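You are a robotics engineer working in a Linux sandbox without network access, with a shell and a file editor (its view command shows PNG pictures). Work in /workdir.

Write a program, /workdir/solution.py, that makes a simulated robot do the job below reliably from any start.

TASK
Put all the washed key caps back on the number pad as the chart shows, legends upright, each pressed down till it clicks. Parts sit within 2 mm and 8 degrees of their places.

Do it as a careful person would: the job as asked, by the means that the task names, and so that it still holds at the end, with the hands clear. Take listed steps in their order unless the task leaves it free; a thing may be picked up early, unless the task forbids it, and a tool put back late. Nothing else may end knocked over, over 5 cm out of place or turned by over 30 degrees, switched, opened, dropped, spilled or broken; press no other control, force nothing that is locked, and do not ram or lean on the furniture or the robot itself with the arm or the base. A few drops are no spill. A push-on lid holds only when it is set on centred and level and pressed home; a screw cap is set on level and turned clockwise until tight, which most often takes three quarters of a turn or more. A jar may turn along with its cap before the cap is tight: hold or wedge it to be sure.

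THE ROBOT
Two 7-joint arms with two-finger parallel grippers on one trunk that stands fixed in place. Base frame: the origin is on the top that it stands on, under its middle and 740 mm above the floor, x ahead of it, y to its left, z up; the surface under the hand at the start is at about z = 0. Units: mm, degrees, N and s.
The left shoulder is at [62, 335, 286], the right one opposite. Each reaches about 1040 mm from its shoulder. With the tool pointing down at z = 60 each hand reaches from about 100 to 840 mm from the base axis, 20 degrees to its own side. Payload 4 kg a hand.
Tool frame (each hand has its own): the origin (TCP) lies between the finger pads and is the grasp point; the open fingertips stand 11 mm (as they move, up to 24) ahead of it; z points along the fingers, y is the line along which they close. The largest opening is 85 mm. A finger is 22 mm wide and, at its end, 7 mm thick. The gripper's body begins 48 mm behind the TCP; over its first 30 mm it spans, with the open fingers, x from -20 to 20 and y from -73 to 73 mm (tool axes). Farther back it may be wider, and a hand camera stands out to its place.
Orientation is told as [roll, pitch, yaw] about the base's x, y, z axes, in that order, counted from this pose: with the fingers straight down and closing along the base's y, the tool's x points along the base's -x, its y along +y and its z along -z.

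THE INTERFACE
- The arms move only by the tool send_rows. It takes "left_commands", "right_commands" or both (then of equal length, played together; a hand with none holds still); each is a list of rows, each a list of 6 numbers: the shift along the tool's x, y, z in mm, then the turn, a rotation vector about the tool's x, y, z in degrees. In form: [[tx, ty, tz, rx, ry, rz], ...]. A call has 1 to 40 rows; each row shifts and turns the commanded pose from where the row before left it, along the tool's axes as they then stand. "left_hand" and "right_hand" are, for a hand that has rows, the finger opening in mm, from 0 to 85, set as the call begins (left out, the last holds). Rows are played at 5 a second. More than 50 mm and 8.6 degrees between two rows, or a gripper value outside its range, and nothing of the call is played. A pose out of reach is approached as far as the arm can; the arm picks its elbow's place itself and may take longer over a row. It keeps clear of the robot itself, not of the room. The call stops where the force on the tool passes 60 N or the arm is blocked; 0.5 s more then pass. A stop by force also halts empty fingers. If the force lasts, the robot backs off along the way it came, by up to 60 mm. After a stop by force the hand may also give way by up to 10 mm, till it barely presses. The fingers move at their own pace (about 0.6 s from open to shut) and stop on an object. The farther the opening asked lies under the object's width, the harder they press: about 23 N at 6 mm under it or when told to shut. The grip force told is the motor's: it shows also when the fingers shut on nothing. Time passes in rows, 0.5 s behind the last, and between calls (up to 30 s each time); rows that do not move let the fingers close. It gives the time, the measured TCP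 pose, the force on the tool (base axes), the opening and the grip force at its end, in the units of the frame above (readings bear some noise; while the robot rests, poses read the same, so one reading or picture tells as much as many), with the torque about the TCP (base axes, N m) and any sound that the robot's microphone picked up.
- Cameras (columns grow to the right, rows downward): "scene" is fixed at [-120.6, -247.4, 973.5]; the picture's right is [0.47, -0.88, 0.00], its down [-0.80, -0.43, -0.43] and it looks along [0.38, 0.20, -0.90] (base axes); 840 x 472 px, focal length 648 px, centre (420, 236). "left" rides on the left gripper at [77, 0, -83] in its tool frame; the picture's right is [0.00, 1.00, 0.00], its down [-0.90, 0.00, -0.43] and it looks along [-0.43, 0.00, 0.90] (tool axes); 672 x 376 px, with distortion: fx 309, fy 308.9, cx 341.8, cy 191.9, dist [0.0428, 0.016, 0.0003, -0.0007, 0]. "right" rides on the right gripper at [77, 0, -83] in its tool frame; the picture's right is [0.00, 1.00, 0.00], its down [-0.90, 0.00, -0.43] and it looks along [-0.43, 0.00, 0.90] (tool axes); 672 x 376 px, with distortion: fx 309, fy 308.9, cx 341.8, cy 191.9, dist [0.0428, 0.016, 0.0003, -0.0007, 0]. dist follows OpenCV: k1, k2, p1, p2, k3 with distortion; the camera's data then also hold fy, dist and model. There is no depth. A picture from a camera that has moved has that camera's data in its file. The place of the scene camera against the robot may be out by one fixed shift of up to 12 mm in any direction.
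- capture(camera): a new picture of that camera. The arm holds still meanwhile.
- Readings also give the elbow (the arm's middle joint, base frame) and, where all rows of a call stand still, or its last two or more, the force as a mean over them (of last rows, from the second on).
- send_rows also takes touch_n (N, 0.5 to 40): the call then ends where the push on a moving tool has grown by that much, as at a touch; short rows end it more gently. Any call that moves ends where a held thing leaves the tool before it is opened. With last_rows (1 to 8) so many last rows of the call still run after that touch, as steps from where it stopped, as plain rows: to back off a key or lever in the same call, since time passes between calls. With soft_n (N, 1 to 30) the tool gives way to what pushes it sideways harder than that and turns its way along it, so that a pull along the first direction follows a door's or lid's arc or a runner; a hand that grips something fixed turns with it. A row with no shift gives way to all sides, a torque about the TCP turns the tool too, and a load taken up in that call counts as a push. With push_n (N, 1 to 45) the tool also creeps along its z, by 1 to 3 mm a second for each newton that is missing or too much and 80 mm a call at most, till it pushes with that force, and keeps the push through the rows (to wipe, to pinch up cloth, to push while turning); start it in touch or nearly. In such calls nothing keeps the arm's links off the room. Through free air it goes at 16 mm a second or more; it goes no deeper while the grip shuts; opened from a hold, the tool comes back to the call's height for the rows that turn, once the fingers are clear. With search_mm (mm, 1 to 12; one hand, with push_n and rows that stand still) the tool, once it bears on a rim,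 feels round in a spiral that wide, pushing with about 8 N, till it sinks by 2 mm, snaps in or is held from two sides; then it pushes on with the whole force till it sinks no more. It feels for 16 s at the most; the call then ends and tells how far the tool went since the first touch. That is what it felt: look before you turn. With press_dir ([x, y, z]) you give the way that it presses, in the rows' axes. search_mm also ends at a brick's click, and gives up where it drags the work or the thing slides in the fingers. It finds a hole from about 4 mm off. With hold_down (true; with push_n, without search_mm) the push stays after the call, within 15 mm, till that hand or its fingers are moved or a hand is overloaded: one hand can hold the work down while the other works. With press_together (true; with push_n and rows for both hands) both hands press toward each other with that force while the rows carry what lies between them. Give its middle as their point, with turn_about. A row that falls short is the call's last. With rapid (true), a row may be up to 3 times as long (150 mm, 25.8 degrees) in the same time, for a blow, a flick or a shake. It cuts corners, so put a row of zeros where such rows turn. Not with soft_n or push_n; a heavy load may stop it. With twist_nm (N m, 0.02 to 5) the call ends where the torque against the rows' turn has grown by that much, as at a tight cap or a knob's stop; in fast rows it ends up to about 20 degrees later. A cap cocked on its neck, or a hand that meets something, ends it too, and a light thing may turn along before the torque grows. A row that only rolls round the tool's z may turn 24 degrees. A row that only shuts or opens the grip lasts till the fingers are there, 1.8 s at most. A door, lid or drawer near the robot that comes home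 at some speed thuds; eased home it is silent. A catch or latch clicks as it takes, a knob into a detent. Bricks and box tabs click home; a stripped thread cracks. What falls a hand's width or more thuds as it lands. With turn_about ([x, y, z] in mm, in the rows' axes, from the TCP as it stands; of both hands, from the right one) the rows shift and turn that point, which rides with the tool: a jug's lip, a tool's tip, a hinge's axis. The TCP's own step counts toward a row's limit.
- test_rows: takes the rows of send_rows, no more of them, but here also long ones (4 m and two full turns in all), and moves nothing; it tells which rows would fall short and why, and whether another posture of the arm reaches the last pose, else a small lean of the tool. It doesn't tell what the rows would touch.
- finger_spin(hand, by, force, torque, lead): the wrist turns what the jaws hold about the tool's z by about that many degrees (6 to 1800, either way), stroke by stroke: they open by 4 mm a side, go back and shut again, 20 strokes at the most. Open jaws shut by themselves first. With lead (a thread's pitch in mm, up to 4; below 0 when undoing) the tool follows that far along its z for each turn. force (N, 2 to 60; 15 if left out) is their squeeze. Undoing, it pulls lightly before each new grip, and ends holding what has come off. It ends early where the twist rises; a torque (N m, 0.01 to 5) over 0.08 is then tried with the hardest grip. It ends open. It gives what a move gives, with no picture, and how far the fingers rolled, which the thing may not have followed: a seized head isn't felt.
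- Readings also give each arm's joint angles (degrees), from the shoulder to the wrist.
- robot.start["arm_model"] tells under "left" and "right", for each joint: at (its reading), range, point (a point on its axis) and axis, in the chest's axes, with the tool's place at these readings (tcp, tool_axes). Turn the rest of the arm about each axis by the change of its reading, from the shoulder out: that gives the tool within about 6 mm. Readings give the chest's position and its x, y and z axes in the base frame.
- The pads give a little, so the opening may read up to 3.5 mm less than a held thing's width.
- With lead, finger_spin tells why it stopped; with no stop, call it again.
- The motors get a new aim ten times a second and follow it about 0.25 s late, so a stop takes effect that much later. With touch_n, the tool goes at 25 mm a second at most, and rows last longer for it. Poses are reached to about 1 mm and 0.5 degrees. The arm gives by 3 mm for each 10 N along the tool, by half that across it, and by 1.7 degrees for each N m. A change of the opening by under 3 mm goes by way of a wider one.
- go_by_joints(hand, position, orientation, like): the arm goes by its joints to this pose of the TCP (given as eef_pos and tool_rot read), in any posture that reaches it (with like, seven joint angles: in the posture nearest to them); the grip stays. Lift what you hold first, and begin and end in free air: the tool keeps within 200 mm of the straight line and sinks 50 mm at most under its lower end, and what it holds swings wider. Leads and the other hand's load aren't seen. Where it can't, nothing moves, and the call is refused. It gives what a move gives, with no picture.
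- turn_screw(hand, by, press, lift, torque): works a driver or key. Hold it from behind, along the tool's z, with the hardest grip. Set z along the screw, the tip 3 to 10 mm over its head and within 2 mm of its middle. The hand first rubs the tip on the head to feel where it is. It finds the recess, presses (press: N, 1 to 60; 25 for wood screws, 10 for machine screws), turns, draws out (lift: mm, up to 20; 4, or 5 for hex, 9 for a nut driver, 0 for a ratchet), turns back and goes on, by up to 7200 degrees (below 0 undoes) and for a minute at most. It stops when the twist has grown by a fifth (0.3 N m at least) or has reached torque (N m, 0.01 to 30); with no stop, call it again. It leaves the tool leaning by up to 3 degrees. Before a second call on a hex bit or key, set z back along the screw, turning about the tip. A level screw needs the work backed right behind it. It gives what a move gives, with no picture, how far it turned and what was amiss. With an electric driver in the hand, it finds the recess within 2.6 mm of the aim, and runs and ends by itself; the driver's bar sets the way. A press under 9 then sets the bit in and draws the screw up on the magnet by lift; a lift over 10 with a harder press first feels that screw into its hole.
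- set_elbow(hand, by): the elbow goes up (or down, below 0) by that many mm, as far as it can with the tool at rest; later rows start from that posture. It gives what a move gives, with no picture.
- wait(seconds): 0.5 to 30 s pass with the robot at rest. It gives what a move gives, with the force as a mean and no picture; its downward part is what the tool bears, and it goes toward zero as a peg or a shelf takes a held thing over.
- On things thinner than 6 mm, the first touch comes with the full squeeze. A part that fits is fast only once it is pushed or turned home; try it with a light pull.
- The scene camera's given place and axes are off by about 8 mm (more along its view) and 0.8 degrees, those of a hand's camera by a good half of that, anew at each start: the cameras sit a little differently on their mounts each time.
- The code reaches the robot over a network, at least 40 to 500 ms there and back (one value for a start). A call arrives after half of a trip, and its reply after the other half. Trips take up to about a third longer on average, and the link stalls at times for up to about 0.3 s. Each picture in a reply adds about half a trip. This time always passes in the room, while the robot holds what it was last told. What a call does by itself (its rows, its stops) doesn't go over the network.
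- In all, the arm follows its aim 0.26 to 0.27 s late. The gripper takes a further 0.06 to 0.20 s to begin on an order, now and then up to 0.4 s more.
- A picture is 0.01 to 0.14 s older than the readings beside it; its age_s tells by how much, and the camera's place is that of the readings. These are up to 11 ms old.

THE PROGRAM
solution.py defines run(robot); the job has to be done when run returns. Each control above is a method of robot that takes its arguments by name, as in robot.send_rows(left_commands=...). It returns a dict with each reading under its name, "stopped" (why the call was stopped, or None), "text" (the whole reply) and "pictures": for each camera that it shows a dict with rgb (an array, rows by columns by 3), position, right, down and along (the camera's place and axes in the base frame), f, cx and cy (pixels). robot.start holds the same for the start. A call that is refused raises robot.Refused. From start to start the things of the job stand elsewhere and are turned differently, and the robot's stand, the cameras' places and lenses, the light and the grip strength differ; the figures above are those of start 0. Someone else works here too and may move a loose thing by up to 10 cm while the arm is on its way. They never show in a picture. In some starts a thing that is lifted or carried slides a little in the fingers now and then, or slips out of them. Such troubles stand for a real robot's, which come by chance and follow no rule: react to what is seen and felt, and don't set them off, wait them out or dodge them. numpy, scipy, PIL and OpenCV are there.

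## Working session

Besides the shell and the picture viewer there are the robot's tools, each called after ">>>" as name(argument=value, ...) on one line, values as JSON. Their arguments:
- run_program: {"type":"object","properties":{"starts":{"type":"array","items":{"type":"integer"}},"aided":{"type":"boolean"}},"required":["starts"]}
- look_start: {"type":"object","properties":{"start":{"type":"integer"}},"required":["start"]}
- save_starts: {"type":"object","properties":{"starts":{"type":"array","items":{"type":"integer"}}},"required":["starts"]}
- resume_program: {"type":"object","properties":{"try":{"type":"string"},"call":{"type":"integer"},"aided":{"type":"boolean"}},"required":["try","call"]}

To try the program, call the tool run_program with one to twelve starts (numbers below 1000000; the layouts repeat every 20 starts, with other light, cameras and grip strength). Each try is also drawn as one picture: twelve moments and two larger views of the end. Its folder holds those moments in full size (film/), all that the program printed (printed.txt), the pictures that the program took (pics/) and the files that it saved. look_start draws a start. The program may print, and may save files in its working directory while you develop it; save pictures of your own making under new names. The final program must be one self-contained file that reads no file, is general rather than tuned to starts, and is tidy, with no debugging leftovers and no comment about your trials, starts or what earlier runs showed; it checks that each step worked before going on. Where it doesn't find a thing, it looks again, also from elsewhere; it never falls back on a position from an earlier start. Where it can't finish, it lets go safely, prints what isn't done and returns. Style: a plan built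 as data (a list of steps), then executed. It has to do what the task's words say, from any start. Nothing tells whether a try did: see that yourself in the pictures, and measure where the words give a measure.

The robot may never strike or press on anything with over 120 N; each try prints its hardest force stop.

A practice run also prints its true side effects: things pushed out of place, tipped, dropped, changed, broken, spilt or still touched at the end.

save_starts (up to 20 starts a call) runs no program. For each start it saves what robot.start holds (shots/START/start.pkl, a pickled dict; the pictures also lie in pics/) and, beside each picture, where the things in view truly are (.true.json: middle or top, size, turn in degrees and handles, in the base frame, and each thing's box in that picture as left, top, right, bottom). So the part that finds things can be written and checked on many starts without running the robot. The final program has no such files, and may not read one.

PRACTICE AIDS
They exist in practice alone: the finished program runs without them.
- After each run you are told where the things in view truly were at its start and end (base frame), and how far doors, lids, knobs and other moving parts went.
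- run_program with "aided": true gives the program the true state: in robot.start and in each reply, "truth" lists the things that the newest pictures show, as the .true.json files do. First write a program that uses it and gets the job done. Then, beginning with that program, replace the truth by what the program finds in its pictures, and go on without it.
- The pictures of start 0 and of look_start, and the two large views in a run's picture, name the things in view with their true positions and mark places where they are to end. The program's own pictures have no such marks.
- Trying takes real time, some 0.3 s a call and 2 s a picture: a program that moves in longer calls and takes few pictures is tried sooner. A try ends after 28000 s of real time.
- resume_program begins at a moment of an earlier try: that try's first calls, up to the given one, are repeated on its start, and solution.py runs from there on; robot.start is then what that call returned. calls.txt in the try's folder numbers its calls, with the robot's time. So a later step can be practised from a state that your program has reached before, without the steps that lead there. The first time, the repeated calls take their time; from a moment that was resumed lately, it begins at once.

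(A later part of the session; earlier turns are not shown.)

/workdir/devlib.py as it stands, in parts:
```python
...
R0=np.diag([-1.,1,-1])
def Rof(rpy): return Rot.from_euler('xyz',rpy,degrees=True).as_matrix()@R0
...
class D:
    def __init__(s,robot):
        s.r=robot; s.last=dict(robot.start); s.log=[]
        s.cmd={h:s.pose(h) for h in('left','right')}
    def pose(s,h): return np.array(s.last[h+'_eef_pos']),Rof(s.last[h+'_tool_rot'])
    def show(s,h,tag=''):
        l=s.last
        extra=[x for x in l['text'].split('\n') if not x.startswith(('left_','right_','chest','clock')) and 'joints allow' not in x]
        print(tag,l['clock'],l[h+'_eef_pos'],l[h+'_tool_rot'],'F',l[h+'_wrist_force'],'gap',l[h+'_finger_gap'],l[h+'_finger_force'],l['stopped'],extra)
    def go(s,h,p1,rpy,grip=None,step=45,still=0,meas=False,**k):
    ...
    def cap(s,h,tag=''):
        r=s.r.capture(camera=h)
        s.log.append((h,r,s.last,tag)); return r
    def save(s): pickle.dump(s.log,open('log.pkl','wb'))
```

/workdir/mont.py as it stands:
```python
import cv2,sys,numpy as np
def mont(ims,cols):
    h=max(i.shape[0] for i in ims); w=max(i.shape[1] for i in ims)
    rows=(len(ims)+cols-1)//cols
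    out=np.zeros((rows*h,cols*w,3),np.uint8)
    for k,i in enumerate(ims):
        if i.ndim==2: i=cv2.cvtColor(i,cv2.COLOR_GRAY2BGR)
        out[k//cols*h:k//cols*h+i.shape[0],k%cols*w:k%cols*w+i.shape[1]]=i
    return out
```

```bash
cd /workdir; cat $(ls -d runs/* | tail -1)/printed.txt
```

```text
go [400 250 300] [0 0 0] 3.2 [399.7, 248.3, 300.6] [0.0, 0.0, 0.0] F [-0.2, -0.3, -1.1] gap 85.1 0.1 None []
go [ 300 -130  300] [0 0 0] 5.2 [297.1, -132.6, 300.4] [-0.1, -0.1, 0.0] F [-0.2, 1.2, -0.1] gap 85.0 0.0 None []
   wait 6.2 [297.6, -132.7, 300.5] [0.0, 0.0, 0.0] F [-0.3, 0.8, 0.0] gap 85.0 0.0 None []
   wait 7.3 [297.5, -132.6, 300.5] [0.0, -0.1, 0.0] F [0.2, 0.0, -0.4] gap 85.0 0.1 None []
   wait 9.8 [297.6, -132.7, 300.5] [0.0, -0.1, 0.0] F [-0.4, -0.6, 0.4] gap 85.0 0.0 None []
go [ 300 -130   70] [0 0 0] 11.6 [298.2, -129.9, 70.0] [-0.1, 0.1, 0.0] F [-0.1, -0.1, 0.2] gap 85.0 0.0 None []
   wait 12.7 [298.3, -130.0, 70.0] [0.0, -0.1, 0.0] F [0.2, -0.9, 0.3] gap 85.0 0.0 None []
   wait 13.8 [298.3, -129.9, 69.9] [0.0, 0.0, 0.0] F [-0.4, 0.2, 0.1] gap 85.0 0.1 None []
   wait 16.3 [298.3, -130.0, 69.9] [0.0, -0.1, 0.0] F [0.3, -0.1, 0.6] gap 85.0 0.1 None []
go [ 301. -129.   71.] [0 0 0] 17.3 [299.7, -128.0, 70.9] [0.0, -0.1, 0.0] F [0.4, 1.0, 0.1] gap 85.0 0.1 None []
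   wait 18.3 [299.6, -128.1, 70.8] [0.0, -0.1, 0.0] F [0.2, 0.0, -1.3] gap 85.0 0.0 None []
go [ 302. -128.   72.] [0 0 0] 19.1 [300.4, -127.7, 72.0] [0.0, -0.1, 0.0] F [0.6, -0.6, 0.7] gap 85.0 0.1 None []
   wait 20.2 [300.3, -127.7, 71.9] [0.0, -0.1, 0.0] F [0.0, 0.0, -0.1] gap 85.0 0.1 None []
go [ 303. -127.   73.] [0 0 0] 21.0 [302.4, -126.7, 73.0] [0.0, -0.1, 0.0] F [0.4, -0.2, -0.4] gap 85.0 0.1 None []
   wait 22.0 [302.4, -126.7, 73.0] [0.0, -0.1, 0.0] F [0.0, 0.4, 0.9] gap 85.0 0.1 None []
go [ 302. -128.   72.] [0 0 0] 22.8 [301.4, -127.4, 71.9] [0.0, -0.1, 0.0] F [-0.7, 0.5, 0.0] gap 85.0 0.0 None []
   wait 23.9 [301.4, -127.4, 71.8] [0.0, 0.0, 0.0] F [-0.7, 0.7, 0.7] gap 85.0 0.0 None []
go [ 301. -129.   71.] [0 0 0] 24.7 [300.4, -129.0, 70.6] [0.0, 0.0, 0.0] F [0.5, 0.2, 1.0] gap 85.0 0.0 None []
   wait 25.7 [300.5, -129.0, 70.6] [0.0, 0.0, 0.0] F [-0.8, 0.9, -0.5] gap 85.0 0.1 None []
go [ 300. -130.   70.] [0 0 0] 26.5 [299.3, -129.7, 69.5] [0.0, 0.0, 0.0] F [0.4, -0.1, 0.3] gap 85.0 0.0 None []
   wait 27.6 [299.4, -129.6, 69.6] [0.0, 0.0, 0.0] F [-0.4, -0.4, 0.3] gap 85.0 0.0 None []
go [ 300.3 -129.7   70.3] [0 0 0] 28.4 [299.4, -129.7, 69.6] [0.0, 0.0, 0.0] F [0.1, 0.0, -0.3] gap 85.0 0.1 None []
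   wait 29.4 [299.4, -129.6, 69.6] [0.0, 0.0, 0.0] F [0.9, 0.3, 0.5] gap 85.0 0.0 None []
go [ 300.6 -129.4   70.6] [0 0 0] 30.2 [300.2, -129.1, 70.6] [0.0, -0.1, 0.0] F [0.2, 0.8, 0.8] gap 85.0 0.1 None []
   wait 31.2 [300.1, -129.1, 70.5] [0.0, 0.0, 0.0] F [-0.2, 0.1, -1.0] gap 85.0 0.1 None []
go [ 300.9 -129.1   70.9] [0 0 0] 32.0 [300.1, -129.1, 70.5] [0.0, -0.1, 0.0] F [-0.5, 0.0, 0.6] gap 85.0 0.0 None []
   wait 33.1 [300.1, -129.1, 70.5] [0.0, -0.1, 0.0] F [0.0, -0.8, 0.0] gap 85.0 0.1 None []
go [ 320 -130   60] [0 0 0] 33.9 [318.8, -130.2, 60.6] [0.0, 0.1, 0.0] F [-0.2, 0.0, 0.4] gap 85.0 0.1 None []
   wait 34.9 [318.8, -130.3, 60.9] [0.0, -0.1, 0.0] F [-0.3, -0.4, 0.4] gap 85.0 0.0 None []
go [ 300 -130   60] [ 0 25  0] 36.7 [299.3, -130.3, 61.1] [0.2, 25.1, 0.2] F [-0.8, 0.0, -0.1] gap 85.0 0.1 None []
   wait 37.8 [299.0, -130.3, 61.0] [0.1, 25.2, 0.2] F [0.3, 0.0, -0.1] gap 85.0 0.1 None []
go [ 310 -130   70] [  0 -20   0] 40.2 [309.5, -129.8, 70.8] [0.2, -19.9, 0.1] F [0.1, 0.7, -0.5] gap 85.0 0.0 None []
   wait 41.2 [309.5, -129.6, 70.7] [0.1, -19.8, 0.2] F [0.2, -0.1, 0.0] gap 85.0 0.0 None []
go [ 310 -130   60] [25  0  0] 42.8 [308.8, -129.7, 60.6] [25.0, -0.2, -0.1] F [-0.4, 0.5, 0.7] gap 85.0 0.1 None []
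   wait 43.9 [309.1, -129.9, 60.4] [25.0, -0.2, -0.1] F [-0.1, -0.2, -0.8] gap 85.0 0.2 None []
go [ 310 -130   60] [-25   0   0] 46.5 [309.7, -130.2, 61.0] [-24.6, 0.1, -0.3] F [0.0, 0.3, -0.3] gap 85.0 0.1 None []
   wait 47.5 [309.5, -130.6, 60.3] [-24.7, 0.2, -0.2] F [0.2, 0.0, 0.8] gap 85.0 0.1 None []
go [ 300 -110   60] [ 0  0 70] 50.5 [298.5, -110.8, 59.9] [0.0, -0.3, 69.9] F [-0.6, -0.5, -1.1] gap 85.0 0.1 None []
   wait 51.5 [299.4, -110.2, 60.5] [0.0, -0.3, 70.0] F [-0.5, 0.6, 0.6] gap 85.0 0.1 None []
go [ 300 -130   60] [0 0 0] 54.2 [299.3, -129.9, 60.6] [0.0, 0.2, -0.1] F [-0.5, 1.1, -0.7] gap 85.0 0.1 None []
   wait 55.2 [299.4, -129.9, 60.7] [0.0, 0.1, 0.0] F [0.1, -0.2, 0.5] gap 85.0 0.0 None []
go [ 300 -150   60] [  0   0 -90] 58.3 [298.4, -149.5, 60.0] [-0.1, 0.1, -90.1] F [-0.2, -0.3, -0.3] gap 85.0 0.1 None []
   wait 59.4 [298.7, -149.3, 60.2] [-0.1, 0.1, -89.9] F [0.0, -0.1, 0.2] gap 85.0 0.0 None []
go [ 280 -130   60] [   0    0 -170] 62.3 [279.2, -130.0, 60.3] [0.0, 0.2, -170.1] F [0.5, 0.6, 0.4] gap 85.0 0.0 None []
   wait 63.4 [279.3, -130.0, 60.3] [0.0, 0.1, -170.0] F [1.0, 0.4, 0.4] gap 85.0 0.1 None []
go [ 300 -150  120] [  0   0 -90] 66.4 [299.7, -149.7, 121.1] [0.1, 0.0, -89.7] F [0.4, 0.1, -0.1] gap 85.0 0.0 None []
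   wait 67.5 [299.4, -149.6, 120.8] [0.1, 0.1, -90.0] F [0.2, -0.4, 0.4] gap 85.0 0.1 None []
go [ 340 -100  120] [0 0 0] 70.5 [339.1, -99.7, 120.3] [-0.1, 0.1, 0.0] F [-0.5, -0.1, -0.4] gap 85.0 0.0 None []
   wait 71.6 [338.8, -99.7, 120.3] [-0.1, 0.1, -0.2] F [0.3, 0.0, 0.4] gap 85.0 0.1 None []
go [ 340 -190   60] [0 0 0] 73.0 [339.8, -189.5, 59.7] [0.0, 0.1, -0.2] F [0.0, 0.7, 0.3] gap 85.0 0.2 None []
   wait 74.1 [339.9, -189.1, 59.8] [-0.1, 0.1, -0.2] F [0.3, -0.6, 0.1] gap 85.0 0.0 None []
go [340 -70  60] [0 0 0] 75.4 [340.4, -68.9, 60.3] [-0.4, 0.0, -0.2] F [-1.1, 1.2, 0.9] gap 85.0 0.0 None []
   wait 76.5 [340.3, -69.4, 60.7] [-0.1, 0.1, -0.2] F [0.0, 0.2, -0.6] gap 85.0 0.0 None []
go [370 -80  50] [0 0 0] 77.4 [369.8, -79.6, 50.4] [-0.1, 0.2, -0.2] F [0.5, 0.4, 0.1] gap 85.0 0.1 None []
go [375 -70  35] [0 0 0] 79.2 [373.8, -69.2, 34.6] [0.1, 0.0, -0.1] F [-0.7, -0.4, -1.2] gap 0.0 16.2 None []
go [375 -70  10] [0 0 0] 81.4 [374.4, -69.8, 30.7] [0.1, 0.0, -0.1] F [0.1, 0.7, 1.6] gap 0.0 15.5 stopped in row 8 (right hand): the force on the tool changed by as much as was asked; the commanded pose now lies on the row's line, as far along as the tool got ["stopped in row 8 (right hand): the force on the tool changed by as much as was asked; the commanded pose now lies on the row's line, as far along as the tool got"]
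   wait 82.5 [374.3, -69.9, 30.7] [0.1, 0.0, -0.1] F [-0.4, 0.0, 0.6] gap 0.0 16.0 None []
go [374.4 -69.8  29.7] [0 0 0] 83.2 [374.3, -69.9, 30.7] [0.2, 0.0, -0.1] F [-0.4, 0.4, 2.8] gap 0.0 15.8 None []
   wait 84.3 [374.3, -69.8, 30.7] [0.1, 0.1, -0.1] F [0.0, -0.3, 2.0] gap 0.0 13.1 None []
go [374.4 -69.8  28.7] [0 0 0] 85.1 [374.4, -69.8, 30.7] [0.2, 0.1, -0.1] F [-1.1, -0.7, 3.6] gap 0.0 13.1 None []
   wait 86.1 [374.4, -69.8, 30.7] [0.2, 0.1, -0.1] F [-0.7, -1.7, 5.4] gap 0.0 12.8 None []
go [375 -70  35] [0 0 0] 86.9 [376.0, -70.2, 35.1] [0.2, 0.0, -0.1] F [0.1, 0.3, 0.1] gap 0.0 15.8 None []
go [375 -70  35] [0 0 0] 88.9 [376.0, -70.2, 35.0] [0.2, 0.0, -0.1] F [0.4, 0.3, 0.2] gap 15.8 0.1 None []
go [375 -70  10] [0 0 0] 90.8 [374.7, -70.2, 31.1] [0.1, 0.0, -0.1] F [-0.1, -0.1, 0.2] gap 15.8 0.0 stopped in row 6 (right hand): the force on the tool changed by as much as was asked; the commanded pose now lies on the row's line, as far along as the tool got ["stopped in row 6 (right hand): the force on the tool changed by as much as was asked; the commanded pose now lies on the row's line, as far along as the tool got"]
   wait 91.8 [374.8, -70.2, 31.1] [0.2, 0.0, -0.1] F [1.0, -0.1, -0.9] gap 15.8 0.0 None []
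go [374.7 -70.2  30.1] [0 0 0] 92.6 [374.8, -70.2, 31.1] [0.1, 0.0, -0.1] F [-1.2, 0.3, 2.6] gap 15.8 0.3 None []
   wait 93.7 [374.8, -70.2, 31.0] [0.1, 0.1, -0.1] F [0.2, 0.3, 2.9] gap 15.8 0.2 None []
go [374.7 -70.2  29.1] [0 0 0] 94.5 [374.9, -70.1, 31.0] [0.1, 0.1, -0.1] F [-1.2, -1.3, 5.3] gap 15.8 0.8 None []
   wait 95.5 [374.9, -70.1, 31.0] [0.1, 0.1, -0.1] F [-1.5, -0.7, 4.9] gap 15.8 0.1 None []
go [375 -70  35] [0 0 0] 96.3 [375.3, -69.1, 35.2] [0.0, 0.1, 0.4] F [0.5, -0.4, 0.1] gap 15.8 0.1 None []
go [375 -70  35] [0 0 0] 98.3 [375.4, -69.2, 35.2] [0.0, 0.2, 0.4] F [-0.3, 0.8, 0.3] gap 30.3 0.0 None []
go [375 -70  10] [0 0 0] 101.6 [374.9, -69.5, 23.6] [0.0, 0.2, 0.4] F [0.3, 0.3, 0.3] gap 30.3 0.1 stopped in row 13 (right hand): the force on the tool changed by as much as was asked; the commanded pose now lies on the row's line, as far along as the tool got ["stopped in row 13 (right hand): the force on the tool changed by as much as was asked; the commanded pose now lies on the row's line, as far along as the tool got"]
   wait 102.7 [375.0, -69.4, 23.6] [0.0, 0.2, 0.4] F [-0.2, -0.3, 0.2] gap 30.3 0.0 None []
go [374.9 -69.5  22.6] [0 0 0] 103.5 [375.5, -69.6, 23.5] [0.0, 0.1, -0.1] F [-0.7, 0.7, 2.1] gap 30.3 0.1 None []
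   wait 104.5 [375.5, -69.6, 23.5] [0.0, 0.1, -0.1] F [-0.7, 1.3, 3.4] gap 30.3 0.1 None []
go [374.9 -69.5  21.6] [0 0 0] 105.3 [375.5, -69.6, 23.5] [0.0, 0.1, -0.1] F [-0.5, 0.1, 5.9] gap 30.3 0.0 None []
   wait 106.4 [375.5, -69.6, 23.5] [0.0, 0.1, -0.1] F [0.1, -0.1, 4.9] gap 30.3 0.0 None []
go [375 -70  35] [0 0 0] 107.2 [375.7, -69.4, 36.8] [0.1, 0.1, -0.1] F [-0.4, 0.7, -0.6] gap 30.3 0.1 None []
go [375 -70  35] [0 0 0] 109.4 [375.6, -69.4, 36.3] [-0.2, 0.0, -0.1] F [-0.1, -0.7, -0.8] gap 50.0 0.0 None []
go [375 -70  10] [0 0 0] 113.4 [375.3, -70.6, 21.1] [-0.2, 0.0, -0.1] F [0.4, -0.2, 0.3] gap 50.0 0.1 stopped in row 17 (right hand): the force on the tool changed by as much as was asked; the commanded pose now lies on the row's line, as far along as the tool got ["stopped in row 17 (right hand): the force on the tool changed by as much as was asked; the commanded pose now lies on the row's line, as far along as the tool got"]
   wait 114.5 [375.3, -70.5, 21.1] [-0.2, 0.0, -0.1] F [-0.4, -0.3, 1.6] gap 50.0 0.0 None []
go [375.3 -70.6  20.1] [0 0 0] 115.2 [375.4, -70.6, 21.0] [-0.1, 0.0, -0.1] F [-0.3, -0.4, 2.2] gap 50.0 0.5 None []
   wait 116.3 [375.4, -70.6, 21.0] [-0.1, 0.0, -0.1] F [0.1, -0.3, 2.3] gap 50.0 0.2 None []
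go [375.3 -70.6  19.1] [0 0 0] 117.1 [375.4, -70.2, 20.8] [-0.1, -0.1, -0.1] F [-1.4, -1.5, 4.5] gap 50.4 1.0 None []
   wait 118.2 [375.4, -70.2, 20.8] [-0.1, -0.1, -0.1] F [-1.0, -1.6, 5.2] gap 50.4 0.8 None []
go [375 -70  35] [0 0 0] 118.9 [374.6, -70.2, 34.8] [-0.1, -0.2, -0.1] F [-0.1, 0.1, -0.6] gap 50.2 0.1 None []
```

```bash
cd /workdir; python3 -c "
import pickle,cv2
from mont import mont
L=pickle.load(open('runs/004_start0/log.pkl','rb'))
ims=[r['pictures'][h]['rgb'][:,:,::-1] for h,r,l,t in L]
cv2.imwrite('v/a.png',mont(ims[-4:],2))
"
```

```text
(no output)
```

View /workdir/v/a.png

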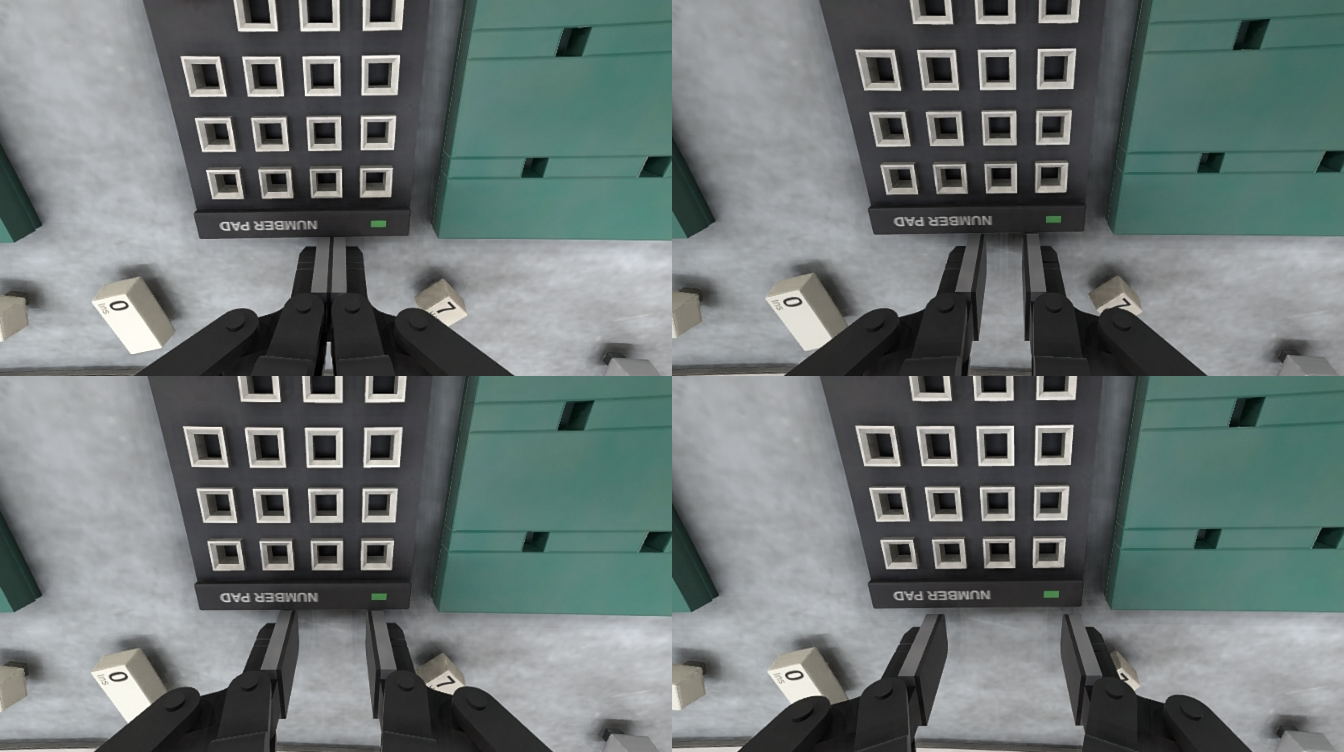

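```bash
cd /workdir; cat > cal0.py <<'E'
import numpy as np, cv2, pickle, sys
from scipy.spatial.transform import Rotation as Rot
from scipy.optimize import least_squares
from scipy.ndimage import map_coordinates
from devlib import Rof
from mont import mont
class View:
    def __init__(s,pic,last=None,h=None):
        s.rgb=pic['rgb']; s.gray=s.rgb.astype(np.float32).mean(2)
        s.p0=np.array(pic['position'],float)
        R=np.column_stack([pic['right'],pic['down'],pic['along']]); s.R0=Rot.from_matrix(R).as_matrix()
        s.f=np.array([pic['f'],pic.get('fy',pic['f'])]); s.c=np.array([pic['cx'],pic['cy']]); s.k=np.array(pic.get('dist',[0]*5),float)
        s.set(np.zeros(6))
    def set(s,d):
        s.p=s.p0+s.R0@d[:3]; s.R=s.R0@Rot.from_rotvec(np.radians(d[3:6])).as_matrix()
    def proj(s,X):
        q=(X-s.p)@s.R; x=q[...,0]/q[...,2]; y=q[...,1]/q[...,2]
        r2=x*x+y*y; k1,k2,p1,p2,k3=s.k; g=1+r2*(k1+r2*(k2+r2*k3))
        return np.stack([(x*g+2*p1*x*y+p2*(r2+2*x*x))*s.f[0]+s.c[0],(y*g+p1*(r2+2*y*y)+2*p2*x*y)*s.f[1]+s.c[1]],-1)
    def sample(s,X,img=None,interp=cv2.INTER_CUBIC):
        uv=s.proj(X).astype(np.float32)
        return cv2.remap(s.gray if img is None else img,uv[...,0],uv[...,1],interp)
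CELLS=[(c,r) for r in range(3) for c in range(4)]+[(0,3),(1,3),(2,3),(3,3.5),(0.5,4),(2,4)]
UV=np.array([[c-1.5,2-r] for c,r in CELLS])
def padR(yaw): return Rot.from_euler('z',yaw,degrees=True).as_matrix()
def coarse(v,c0,z=20):
    g=np.arange(-110,111.)
    X=np.stack([*np.meshgrid(g+c0[0],g+c0[1]),np.full((len(g),)*2,z)],-1)
    im=v.sample(X)
    best=(-1,)
    t=np.arange(-60,61.); U,V=np.meshgrid(t,t)
    for yaw in range(-110,-70,2):
        R=padR(yaw); u=U*R[0,0]+V*R[1,0]; w=U*R[0,1]+V*R[1,1]
        d=np.min([np.maximum(abs(u-a*19.05),abs(w-b*19.05)) for a,b in UV],0)
        T=np.where(d<9.5,np.exp(-((d-5.2)/1.5)**2),0).astype(np.float32); m=d<9.5; T[m]-=T[m].mean()
        sc=cv2.matchTemplate(im,T,cv2.TM_CCORR); _,mx,_,loc=cv2.minMaxLoc(sc)
        if mx>best[0]: best=(mx,c0[0]+loc[0]-50,c0[1]+loc[1]-50,yaw)
    return best[1:]
def edges(v,P,T,out,rad):
    uv=v.proj(P); t=v.proj(P+0.1*T)-uv; t/=np.linalg.norm(t,axis=1)[:,None]
    n=np.column_stack([-t[:,1],t[:,0]]); n*=np.sign(((v.proj(P+0.1*out)-uv)*n).sum(1))[:,None]
    s=np.arange(-rad-0.5,rad+0.51,0.25)
    q=(uv[:,None]+s[None,:,None]*n[:,None]).astype(np.float32)
    pr=map_coordinates(v.gray,[q[...,1],q[...,0]],order=3,mode='nearest')
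    g=pr[:,:-4]-pr[:,4:]; s=s[2:-2]
    k=np.clip(g.argmax(1),1,len(s)-2); i=np.arange(len(P))
    a,b,c=g[i,k-1],g[i,k],g[i,k+1]
    off=s[k]+0.25*np.clip(0.5*(a-c)/np.minimum(a-2*b+c,-1e-6),-1,1)
    ok=(b>20)&(uv[:,0]>4)&(uv[:,0]<668)&(uv[:,1]>4)&(uv[:,1]<372)&(abs(off)<rad-0.3)
    return uv+off[:,None]*n,n,ok
if __name__=='__main__':
    L=pickle.load(open(sys.argv[1],'rb'))
    Vs=[View(r['pictures'][h]) for h,r,l,t in L]
    # nominal mount
    for (h,r,l,t),v in list(zip(L,Vs))[:3]:
        R=Rof(l[h+'_tool_rot']); print(R.T@(v.p0-l[h+'_eef_pos']),Rot.from_matrix(R.T@v.R0).as_euler('ZYX',degrees=True))
    Vs=Vs[:15]
    init=[coarse(v,(300,-110)) for v in Vs]; print(np.round(init))
    # stage 1: centres
    def S(par): # pad
        R=Rot.from_euler('zxy',[par[3],par[4],par[5]],degrees=True).as_matrix()
        return par[:3],R
    def res1(x):
        o=[]
        for v,i in zip(Vs,init):
            v.set(np.zeros(6)); a=v.proj(np.c_[UV*19.05,np.zeros(18)]@padR(i[2]).T+[i[0],i[1],20])
            v.set(x[:6]); b=v.proj(np.c_[UV*19.05,np.zeros(18)]@padR(x[9]).T+x[6:9]); o.append((a-b).ravel())
        return np.concatenate(o)
    x=least_squares(res1,[0]*6+[300,-110,20,-90],loss='soft_l1').x; print(x.round(2))
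    x=np.r_[x,0,0,19.05,6.3,0,0,0,0]
    D=np.array([[1,0],[0,1],[-1,0],[0,-1.]])
    sk,sd,st=[a.ravel() for a in np.meshgrid(range(18),range(4),[-4,-2,0,2,4],indexing='ij')]
    def model(x):
        c,R=S(x[6:12]); o=D[sd]; t=np.c_[-o[:,1],o[:,0]]
        z=np.zeros(len(sk))
        return np.c_[UV[sk]*x[12]+o*x[13]+t*st[:,None],z]@R.T+c,np.c_[t,z]@R.T,np.c_[o,z]@R.T
    for rad in (4,3,2,1.5,1.5):
        P,T,O=model(x); M=[]
        for v in Vs:
            v.set(x[:6]); q,n,ok=edges(v,P,T,O,rad); ray=v.p-P; ok&=(ray*O).sum(1)<0
            M.append((q,n,ok))
        def res(x,split=False):
            P,_,_=model(x); o=[]
            for v,(q,n,ok) in zip(Vs,M):
                v.set(x[:6]); o.append(((v.proj(P[ok])+x[15:17]-q[ok])*n[ok]).sum(1)+x[14])
            return o if split else np.concatenate(o+[x[15:18]*1000])
        x=least_squares(res,x,loss='soft_l1',f_scale=0.2).x
        print(x.round(2),[round(float(np.median(abs(r))),2) for r in res(x,True)])
    pickle.dump(x,open('calx.pkl','wb'))
    # per-view refit of pad xy
    for v,(q,n,ok) in zip(Vs,M):
        P,_,_=model(x)
        f=lambda d:((v.proj(P[ok]+d)-q[ok])*n[ok]).sum(1)+x[14]
        r=least_squares(f,np.zeros(3),loss='soft_l1',f_scale=0.2); print(r.x.round(2),round(np.median(abs(r.fun)),3),ok.sum())
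E
python3 cal0.py runs/004_start0/log.pkl
```

```text
[ 77.3560669   -0.4        -82.53513745] [ 8.99537873e+01 -2.25110488e-02 -2.54810806e+01]
[ 77.75641536  -0.1        -82.33583588] [ 8.99387907e+01 -2.23815395e-02 -2.54938869e+01]
[ 77.04242671  -0.23536592 -82.22280152] [ 8.99610341e+01  7.73134541e-03 -2.55152902e+01]
[[ 317 -117  -90]
 [ 318 -116  -90]
 [ 317 -134  -90]
 [ 318 -116  -90]
 [ 316 -136  -90]
 [ 300 -115  -90]
 [ 321 -113  -90]
 [ 316 -117  -90]
 [ 313  -95  -90]
 [ 316 -108  -90]
 [ 295 -114  -90]
 [ 303 -114  -90]
 [ 319 -122  -90]
 [ 320 -111  -90]
 [ 323 -120  -88]]
[ 5.1000e+00 -8.6300e+00  5.3400e+00 -1.9300e+00 -1.7000e-01  1.6600e+00
  3.1817e+02 -1.1294e+02  1.2350e+01 -9.1600e+01]
[ 6.5500e+00 -5.3500e+00  8.4000e-01 -1.1800e+00 -8.5000e-01  1.0100e+00
  3.1772e+02 -1.1220e+02  1.6380e+01 -9.1370e+01 -5.8000e-01 -8.2000e-01
  1.8250e+01  5.7600e+00  5.0000e-02  0.0000e+00  0.0000e+00  0.0000e+00] [0.25, 0.61, 0.26, 1.2, 0.99, 0.51, 0.95, 1.17, 0.65, 0.43, 0.5, 3.14, 2.72, 1.29, 3.96]
[ 4.2100e+00 -3.3500e+00 -5.5900e+00 -2.4000e-01  6.0000e-02  1.4000e-01
  3.1816e+02 -1.1072e+02  1.6100e+01 -9.0210e+01 -1.0000e-02 -5.0000e-01
  1.8750e+01  5.5700e+00  6.1000e-01 -0.0000e+00 -0.0000e+00  0.0000e+00] [0.31, 0.21, 0.25, 0.39, 0.18, 0.25, 0.14, 0.38, 0.21, 0.15, 0.15, 4.51, 2.9, 0.28, 2.91]
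[ 4.070e+00 -2.080e+00 -7.410e+00  3.300e-01  1.300e-01  2.000e-02
  3.184e+02 -1.104e+02  1.549e+01 -9.008e+01 -5.000e-02 -1.500e-01
  1.899e+01  5.750e+00  4.500e-01 -0.000e+00 -0.000e+00  0.000e+00] [0.25, 0.2, 0.15, 0.34, 0.11, 0.34, 0.16, 0.25, 0.15, 0.15, 0.12, 0.17, 0.2, 0.12, 2.61]
[ 4.0400e+00 -1.9900e+00 -7.5600e+00  3.8000e-01  1.4000e-01 -2.0000e-02
  3.1841e+02 -1.1037e+02  1.5420e+01 -9.0040e+01 -4.0000e-02 -8.0000e-02
  1.9010e+01  5.6900e+00  5.9000e-01 -0.0000e+00 -0.0000e+00  0.0000e+00] [0.22, 0.17, 0.16, 0.29, 0.1, 0.3, 0.16, 0.26, 0.15, 0.15, 0.11, 0.11, 0.22, 0.12, 0.19]
[ 4.0300e+00 -1.9900e+00 -7.5700e+00  3.8000e-01  1.4000e-01 -2.0000e-02
  3.1841e+02 -1.1036e+02  1.5410e+01 -9.0040e+01 -5.0000e-02 -1.0000e-01
  1.9010e+01  5.6700e+00  6.2000e-01 -0.0000e+00 -0.0000e+00  0.0000e+00] [0.22, 0.17, 0.16, 0.26, 0.09, 0.28, 0.17, 0.25, 0.15, 0.15, 0.11, 0.11, 0.22, 0.12, 0.68]
[ 0.09 -0.12  0.08] 0.082 133
[0.01 0.14 0.05] 0.1 128
[-0.09  0.05  0.31] 0.107 124
[ 0.12 -0.01  0.15] 0.084 123
[ 0.15  0.07 -0.25] 0.087 126
[0.17 0.05 0.07] 0.082 109
[ 0.12 -0.03 -0.2 ] 0.069 132
[-0.19 -0.11 -0.04] 0.107 127
[-0.05  0.08  0.08] 0.113 143
[-0.   -0.06  0.1 ] 0.15 151
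[-0.01 -0.03 -0.07] 0.098 146
[-0.04  0.04 -0.07] 0.077 152
[-0.09  0.13 -0.2 ] 0.079 126
[ 0.07  0.03 -0.05] 0.094 135
[-3.27 -1.06 -4.79] 0.048 4
```

```bash
cd /workdir; sed -i "s/extra=\[x for x in l\['text'\].split('\\\\n') if not x.startswith(('left_','right_','chest','clock'))/extra=[x[:150] for x in l['text'].split('\\\\n') if not x.startswith(('left_','right_','chest','clock','stopped'))/; s/l\['stopped'\],extra)/(l['stopped'] or '')[:60],extra,file=s.f,flush=True)/; s/s.r=robot;/s.r=robot; s.f=open('log.txt','w');/" devlib.py; cat > solution.py <<'E'
import sys; sys.path.insert(0,'/workdir')
from devlib import *
def run(robot):
    d=D(robot)
    h='right'
    d.go('left',[300,60,250],[0,0,-90])
    d.go('left',[300,0,60],[-40,0,-90][::1] if 0 else Rot.from_euler('x',-35,degrees=True).as_matrix()@Rof([0,0,-90]))
    d.go(h,[260,-180,300],[0,0,-40]); 
    for g in (0,16,30):
        d.go(h,[230,-120,35],[0,0,-40],grip=g,still=3)
        d.go(h,[230,-120,10],[0,0,-40],step=1,touch_n=3)
    def fine(p,rpy):
        d.go(h,p,rpy)
        for i in range(3):
            e=np.array(p)-d.pose(h)[0]
            if np.linalg.norm(e)<0.35: break
            d.go(h,d.cmd[h][0]+e,rpy)
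    for (x,y,yaw),(c,r) in [((195,-81,-79),(2,3)),((179,-136,-54),(1,2))]:
        d.go(h,[x,y,70],[0,0,yaw],grip=30); d.cap(h)
        fine([x,y,37.4],[0,0,yaw]); d.cap(h)
        d.go(h,d.cmd[h][0],[0,0,yaw],grip=0,still=3); d.cap(h)
        d.go(h,[x,y,70],[0,0,yaw]); d.cap(h)
        X,Y=318.4+(2-r)*19.05,-110.4-(c-1.5)*19.05
        d.go(h,[X,Y,70],[0,0,0]); fine([X,Y,55],[0,0,0]); d.cap(h); d.cap('left')
        for i in range(6):
            d.go(h,d.cmd[h][0]-[0,0,1],[0,0,0],still=2)
        d.cap(h); d.cap('left')
        d.go(h,d.cmd[h][0],[0,0,0],grip=28,still=3); d.cap(h); d.cap('left')
        d.go(h,d.cmd[h][0]+[0,0,12],[0,0,0]); d.go(h,d.cmd[h][0],[0,0,0],grip=0,still=3)
        d.go(h,d.cmd[h][0]-[0,0,20],[0,0,0],step=1,touch_n=2)
        for i in range(10):
            d.go(h,d.cmd[h][0]-[0,0,1],[0,0,0],still=2)
            if d.last[h+'_wrist_force'][2]>16: break
        d.go(h,[X,Y,70],[0,0,0],grip=40); d.cap(h); d.cap('left')
    d.save()
E
```

```text
(no output)
```

>>> run_program(starts=[0])

```text
start 0: the program ran to its end; ended at 94 s after 91 calls; force stops 0; side effects: none; picture: runs/005_start0/film.png
truly, at the start (base frame, mm): lock key cap middle [105.0, 36.0, 9.0], turned 56.0 degrees; slash key cap middle [110.0, -136.0, 9.0], turned -129.0 degrees; star key cap middle [277.0, -408.0, 9.0], turned -177.0 degrees; back key cap middle [221.0, -13.0, 14.0], turned -24.0 degrees; seven key cap middle [404.0, -17.0, 9.0], turned 42.0 degrees; eight key cap middle [145.0, 41.0, 9.0], turned 7.0 degrees; nine key cap middle [137.0, -31.0, 9.0], turned -173.0 degrees; minus key cap middle [450.0, 84.0, 9.0], turned 89.0 degrees; four key cap middle [164.0, 6.0, 9.0], turned 3.0 degrees; five key cap middle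 [179.0, -136.0, 9.0], turned -144.0 degrees; six key cap middle [487.0, 106.0, 9.0], turned 156.0 degrees; plus key cap middle [314.0, -374.0, 9.0], turned -134.0 degrees; one key cap middle [405.0, -220.0, 9.0], turned -105.0 degrees; two key cap middle [186.0, -276.0, 9.0], turned 20.0 degrees; three key cap middle [195.0, -81.0, 9.0], turned -169.0 degrees; enter key cap middle [363.0, -404.0, 9.0], turned 96.0 degrees
truly, at the end (base frame, mm): lock key cap middle [105.0, 36.0, 9.0], turned 56.0 degrees; slash key cap middle [110.0, -136.0, 9.0], turned -129.0 degrees; star key cap middle [277.0, -408.0, 9.0], turned -177.0 degrees; back key cap middle [221.0, -13.0, 14.0], turned -24.0 degrees; seven key cap middle [404.0, -17.0, 9.0], turned 42.0 degrees; eight key cap middle [145.0, 41.0, 9.0], turned 7.0 degrees; nine key cap middle [137.0, -31.0, 9.0], turned -173.0 degrees; minus key cap middle [450.0, 84.0, 9.0], turned 89.0 degrees; four key cap middle [164.0, 6.0, 9.0], turned 3.0 degrees; five key cap middle [311.0, -100.0, 22.0], turned -92.0 degrees; plus key cap middle [314.0, -374.0, 9.0], turned -134.0 degrees; one key cap middle [405.0, -220.0, 9.0], turned -105.0 degrees; two key cap middle [186.0, -276.0, 9.0], turned 20.0 degrees; three key cap middle [305.0, -118.0, 17.0], turned -91.0 degrees; enter key cap middle [363.0, -404.0, 9.0], turned 96.0 degrees; zero key cap middle [409.0, -161.0, 9.0], turned 13.0 degrees
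```

```bash
cd /workdir; cat $(ls -d runs/* | tail -1)/log.txt | cut -c1-200
```

```text
go [300  60 250] [  0   0 -90] 3.2 [300.1, 60.2, 250.2] [0.2, 0.1, -90.3] F [-0.2, -0.8, 0.1] gap 85.1 0.1  []
go [300   0  60]  5.2 [300.2, -1.9, 60.4] [0.2, -35.1, -90.4] F [0.9, -0.1, 1.2] gap 85.1 0.0  []
go [ 260 -180  300] [  0   0 -40] 7.0 [259.4, -179.6, 299.8] [-0.2, -0.2, -40.4] F [-0.3, 0.3, -0.2] gap 85.0 0.0  []
go [ 230 -120   35] [  0   0 -40] 9.7 [227.2, -120.4, 34.4] [-0.1, -0.1, -40.0] F [0.0, -0.8, -0.3] gap 0.0 18.2  []
go [ 230 -120   10] [  0   0 -40] 12.9 [229.3, -120.6, 24.0] [-0.1, -0.1, -40.0] F [-0.4, 0.3, -0.1] gap 0.0 18.0 stopped in row 13 (right hand): the force on the tool change []
go [ 230 -120   35] [  0   0 -40] 14.3 [230.1, -119.2, 34.3] [-0.1, -0.1, -40.0] F [-0.5, 0.1, 0.1] gap 16.0 0.1  []
go [ 230 -120   10] [  0   0 -40] 16.2 [230.1, -120.0, 31.0] [-0.1, -0.1, -40.0] F [0.7, -0.3, 0.2] gap 16.0 0.1 stopped in row 7 (right hand): the force on the tool changed []
go [ 230 -120   35] [  0   0 -40] 17.6 [230.7, -119.4, 35.0] [0.1, 0.4, -40.0] F [-0.4, 0.3, -1.0] gap 30.1 0.0  []
go [ 230 -120   10] [  0   0 -40] 18.6 [230.5, -119.8, 34.1] [0.1, 0.4, -40.0] F [0.3, 0.3, 0.3] gap 30.1 0.0 stopped in row 2 (right hand): the force on the tool changed []
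go [195 -81  70] [  0   0 -79] 20.2 [193.6, -81.4, 71.3] [0.3, -0.2, -79.0] F [0.1, 0.6, -0.7] gap 30.1 0.1  []
go [195.  -81.   37.4] [  0   0 -79] 21.1 [194.3, -81.7, 37.6] [0.2, -0.2, -78.7] F [1.4, 0.7, -1.2] gap 30.1 0.1  []
go [195.7 -80.3  37.2] [  0   0 -79] 21.9 [195.2, -81.2, 37.6] [0.2, -0.2, -78.8] F [0.0, -0.3, 0.0] gap 30.1 0.1  []
go [195.7 -80.3  37.2] [  0   0 -79] 23.8 [194.9, -80.9, 37.6] [0.2, -0.2, -79.1] F [0.1, 0.2, -0.1] gap 16.0 22.2  []
go [195 -81  70] [  0   0 -79] 24.7 [194.0, -79.7, 70.3] [0.2, -0.1, -79.1] F [-0.6, 0.7, -0.1] gap 16.0 22.4  []
go [ 299.3 -119.9   70. ] [0 0 0] 27.4 [299.1, -119.6, 70.8] [0.2, -0.2, 0.1] F [-0.3, -0.1, 0.0] gap 16.0 22.5  []
go [ 299.3 -119.9   55. ] [0 0 0] 28.1 [298.5, -119.5, 55.4] [0.1, -0.2, 0.0] F [-0.1, -0.3, -0.9] gap 16.0 22.8  []
go [ 300.2 -120.4   54.6] [0 0 0] 28.9 [299.9, -119.8, 54.9] [0.1, -0.2, 0.0] F [0.8, -0.2, 0.0] gap 16.0 23.3  []
go [ 299.6 -120.5   54.7] [0 0 0] 29.7 [298.9, -120.1, 55.9] [0.2, -0.2, 0.0] F [-0.3, -0.2, -0.1] gap 16.0 22.5  []
go [ 300.1 -120.3   53.8] [0 0 0] 30.5 [299.3, -120.2, 54.0] [0.1, -0.2, 0.0] F [-0.2, 0.2, 0.1] gap 16.0 22.6  []
go [ 300.1 -120.3   52.8] [0 0 0] 31.9 [299.5, -120.1, 53.5] [0.1, -0.2, 0.0] F [0.4, -0.4, 0.3] gap 16.0 22.8  []
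go [ 300.1 -120.3   51.8] [0 0 0] 33.1 [299.5, -119.9, 53.2] [0.2, -0.2, 0.0] F [0.5, -0.1, 2.5] gap 16.0 22.3  []
go [ 300.1 -120.3   50.8] [0 0 0] 34.2 [299.7, -119.6, 53.0] [0.2, -0.2, -0.1] F [-0.2, 0.7, 4.7] gap 16.0 22.7  []
go [ 300.1 -120.3   49.8] [0 0 0] 35.4 [299.9, -119.5, 52.7] [0.2, -0.2, -0.1] F [-0.8, 0.3, 7.1] gap 16.0 22.6  []
go [ 300.1 -120.3   48.8] [0 0 0] 36.6 [300.0, -119.5, 52.7] [0.3, -0.3, -0.1] F [0.1, -0.2, 10.2] gap 16.0 22.9  []
go [ 300.1 -120.3   47.8] [0 0 0] 37.8 [300.8, -119.3, 52.7] [0.3, -0.2, -0.1] F [-0.7, -1.8, 13.9] gap 16.0 22.6  []
go [ 300.1 -120.3   47.8] [0 0 0] 40.5 [300.8, -119.5, 53.2] [0.1, -0.2, 0.0] F [0.7, 0.0, 0.8] gap 28.0 0.1  []
go [ 300.1 -120.3   59.8] [0 0 0] 41.4 [299.5, -120.3, 60.2] [0.2, -0.2, -0.1] F [0.0, 0.0, 0.5] gap 28.0 0.1  []
go [ 300.1 -120.3   59.8] [0 0 0] 43.2 [299.5, -120.3, 60.2] [0.2, -0.2, 0.0] F [0.1, 0.2, -0.3] gap 0.0 18.0  []
go [ 300.1 -120.3   39.8] [0 0 0] 45.4 [299.6, -120.1, 55.3] [0.2, -0.2, -0.1] F [0.8, 0.6, 0.9] gap 0.0 13.1 stopped in row 8 (right hand): the force on the tool changed []
go [ 299.6 -120.1   54.3] [0 0 0] 46.5 [299.8, -120.0, 55.1] [-0.1, 0.2, 0.0] F [0.0, -0.2, 2.8] gap 0.0 13.5  []
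go [ 299.6 -120.1   53.3] [0 0 0] 47.7 [300.1, -120.3, 54.9] [0.0, 0.2, 0.0] F [-0.8, 1.6, 5.9] gap 0.0 12.1  []
go [ 299.6 -120.1   52.3] [0 0 0] 48.9 [300.4, -120.2, 54.7] [0.0, 0.1, 0.0] F [-1.9, -0.7, 8.2] gap 0.0 13.7  []
go [ 299.6 -120.1   51.3] [0 0 0] 50.1 [298.9, -120.1, 54.3] [0.0, 0.1, 0.0] F [-1.6, 0.5, 8.9] gap 0.0 13.1  []
go [ 299.6 -120.1   50.3] [0 0 0] 51.3 [299.0, -120.2, 54.2] [0.1, 0.1, 0.0] F [-2.3, 0.6, 9.9] gap 0.0 13.4  []
go [ 299.6 -120.1   49.3] [0 0 0] 52.5 [298.9, -120.2, 54.0] [0.1, 0.1, 0.0] F [-3.1, 0.7, 13.5] gap 0.0 13.4  []
go [ 299.6 -120.1   48.3] [0 0 0] 53.7 [298.4, -119.7, 53.9] [0.1, 0.1, -0.1] F [-3.7, -0.7, 16.5] gap 0.0 12.9  []
go [ 299.3 -119.9   70. ] [0 0 0] 55.0 [298.9, -118.7, 69.3] [-0.4, -0.2, -0.1] F [-0.3, -0.3, -0.3] gap 39.8 0.1  []
go [ 179 -136   70] [  0   0 -54] 57.2 [178.9, -135.8, 69.7] [-0.3, -0.1, -53.8] F [-0.9, 0.4, 0.2] gap 30.0 0.1  []
go [ 179.  -136.    37.4] [  0   0 -54] 59.6 [177.8, -137.0, 38.0] [-0.3, -0.3, -53.9] F [-0.4, 0.2, 0.0] gap 30.0 0.1  []
go [ 180.2 -135.    36.8] [  0   0 -54] 60.4 [180.0, -136.0, 36.8] [-0.2, -0.2, -53.9] F [0.3, -0.4, -0.3] gap 30.0 0.1  []
go [ 179.2 -135.    37.4] [  0   0 -54] 61.2 [178.5, -135.8, 38.1] [-0.2, -0.2, -54.0] F [-0.8, -0.5, -0.8] gap 30.0 0.1  []
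go [ 179.7 -135.2   36.7] [  0   0 -54] 62.0 [179.6, -135.1, 37.9] [-0.2, -0.2, -53.9] F [0.4, 0.3, -0.9] gap 30.0 0.0  []
go [ 179.7 -135.2   36.7] [  0   0 -54] 63.6 [179.8, -135.5, 37.8] [-0.2, -0.2, -53.9] F [0.1, 0.2, 0.5] gap 15.9 23.0  []
go [ 179 -136   70] [  0   0 -54] 64.5 [177.2, -136.6, 71.5] [-0.2, -0.1, -53.9] F [0.1, 0.2, -0.6] gap 15.9 23.0  []
go [ 318.4 -100.9   70. ] [0 0 0] 66.6 [318.8, -101.0, 70.1] [-0.5, 0.0, 0.1] F [-0.3, 0.8, -0.6] gap 15.9 23.2  []
go [ 318.4 -100.9   55. ] [0 0 0] 67.4 [317.7, -101.9, 54.6] [-0.2, 0.1, 0.0] F [-0.4, -0.3, -0.2] gap 15.9 23.8  []
go [319.1 -99.8  55.4] [0 0 0] 68.2 [318.4, -100.4, 55.1] [-0.1, 0.0, 0.0] F [-0.2, 0.0, 0.4] gap 15.9 22.0  []
go [ 319.1 -100.3   55.3] [0 0 0] 68.9 [318.4, -100.4, 55.1] [-0.1, 0.0, 0.0] F [0.7, -0.2, -0.2] gap 15.9 22.1  []
go [ 319.1 -100.8   55.2] [0 0 0] 69.7 [319.1, -101.4, 55.1] [-0.1, 0.0, -0.1] F [0.1, 0.6, 0.2] gap 15.9 22.3  []
go [ 319.1 -100.8   54.2] [0 0 0] 71.1 [318.8, -101.4, 54.0] [-0.1, 0.0, -0.1] F [0.1, 0.0, 0.2] gap 15.9 22.8  []
go [ 319.1 -100.8   53.2] [0 0 0] 72.3 [319.1, -101.1, 53.6] [-0.1, 0.0, 0.0] F [0.0, 0.6, 1.8] gap 15.9 22.9  []
go [ 319.1 -100.8   52.2] [0 0 0] 73.5 [319.3, -101.0, 53.5] [-0.1, 0.0, 0.0] F [-0.8, -0.5, 1.9] gap 15.9 22.4  []
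go [ 319.1 -100.8   51.2] [0 0 0] 74.7 [319.3, -101.0, 53.3] [0.0, -0.1, -0.1] F [-0.2, 0.0, 6.1] gap 15.9 23.2  []
go [ 319.1 -100.8   50.2] [0 0 0] 75.8 [319.4, -100.9, 53.2] [0.0, -0.1, -0.1] F [0.3, -0.1, 7.3] gap 15.9 22.6  []
go [ 319.1 -100.8   49.2] [0 0 0] 77.0 [319.8, -100.6, 53.0] [0.0, 0.0, -0.1] F [-1.2, -0.1, 10.1] gap 15.9 23.0  []
go [ 319.1 -100.8   49.2] [0 0 0] 79.8 [319.7, -100.7, 53.5] [-0.1, 0.0, 0.0] F [1.0, -0.8, -0.1] gap 28.0 0.1  []
go [ 319.1 -100.8   61.2] [0 0 0] 80.8 [318.4, -101.5, 61.2] [0.0, 0.0, 0.0] F [0.7, 0.7, -0.1] gap 28.0 0.1  []
go [ 319.1 -100.8   61.2] [0 0 0] 82.6 [318.3, -101.5, 61.1] [0.0, 0.0, 0.0] F [-0.4, 0.3, -0.4] gap 0.0 18.1  []
go [ 319.1 -100.8   41.2] [0 0 0] 84.2 [318.6, -101.4, 57.9] [0.0, 0.0, 0.0] F [0.1, 0.0, 0.9] gap 0.0 12.7 stopped in row 5 (right hand): the force on the tool changed []
go [ 318.6 -101.4   56.9] [0 0 0] 85.4 [318.7, -101.2, 57.6] [0.0, 0.0, 0.0] F [-0.4, -0.4, 2.9] gap 0.0 13.0  []
go [ 318.6 -101.4   55.9] [0 0 0] 86.6 [319.0, -101.0, 57.4] [0.0, 0.0, -0.1] F [0.7, -0.5, 6.2] gap 0.0 12.9  []
go [ 318.6 -101.4   54.9] [0 0 0] 87.8 [319.0, -101.0, 57.3] [0.1, -0.1, -0.1] F [-0.7, 0.6, 7.8] gap 0.0 13.0  []
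go [ 318.6 -101.4   53.9] [0 0 0] 88.9 [319.0, -100.9, 57.2] [0.1, -0.1, -0.1] F [-0.8, 0.7, 9.1] gap 0.0 13.3  []
go [ 318.6 -101.4   52.9] [0 0 0] 90.1 [319.3, -100.6, 57.1] [0.1, -0.2, -0.1] F [-0.5, -0.6, 12.6] gap 0.0 12.8  []
go [ 318.6 -101.4   51.9] [0 0 0] 91.3 [319.4, -100.1, 56.8] [0.2, -0.2, -0.1] F [0.0, -0.1, 14.7] gap 0.0 13.1  []
go [ 318.6 -101.4   50.9] [0 0 0] 92.5 [319.7, -100.4, 56.7] [0.3, -0.2, 0.0] F [-1.0, -0.4, 17.9] gap 0.0 13.2  []
go [ 318.4 -100.9   70. ] [0 0 0] 93.8 [318.6, -101.2, 70.2] [-0.4, 0.0, 0.0] F [-0.3, 0.0, 0.3] gap 40.0 0.0  []
```

```bash
cd /workdir; python3 -c "
import pickle,cv2
from mont import mont
L=pickle.load(open('runs/005_start0/log.pkl','rb'))
ims=[cv2.resize(r['pictures'][h]['rgb'][110:330,220:460,::-1],None,fx=1.6,fy=1.6,interpolation=cv2.INTER_CUBIC) for h,r,l,t in L]
cv2.imwrite('v/a.png',mont(ims[:12],4))
"
```

```text
(no output)
```

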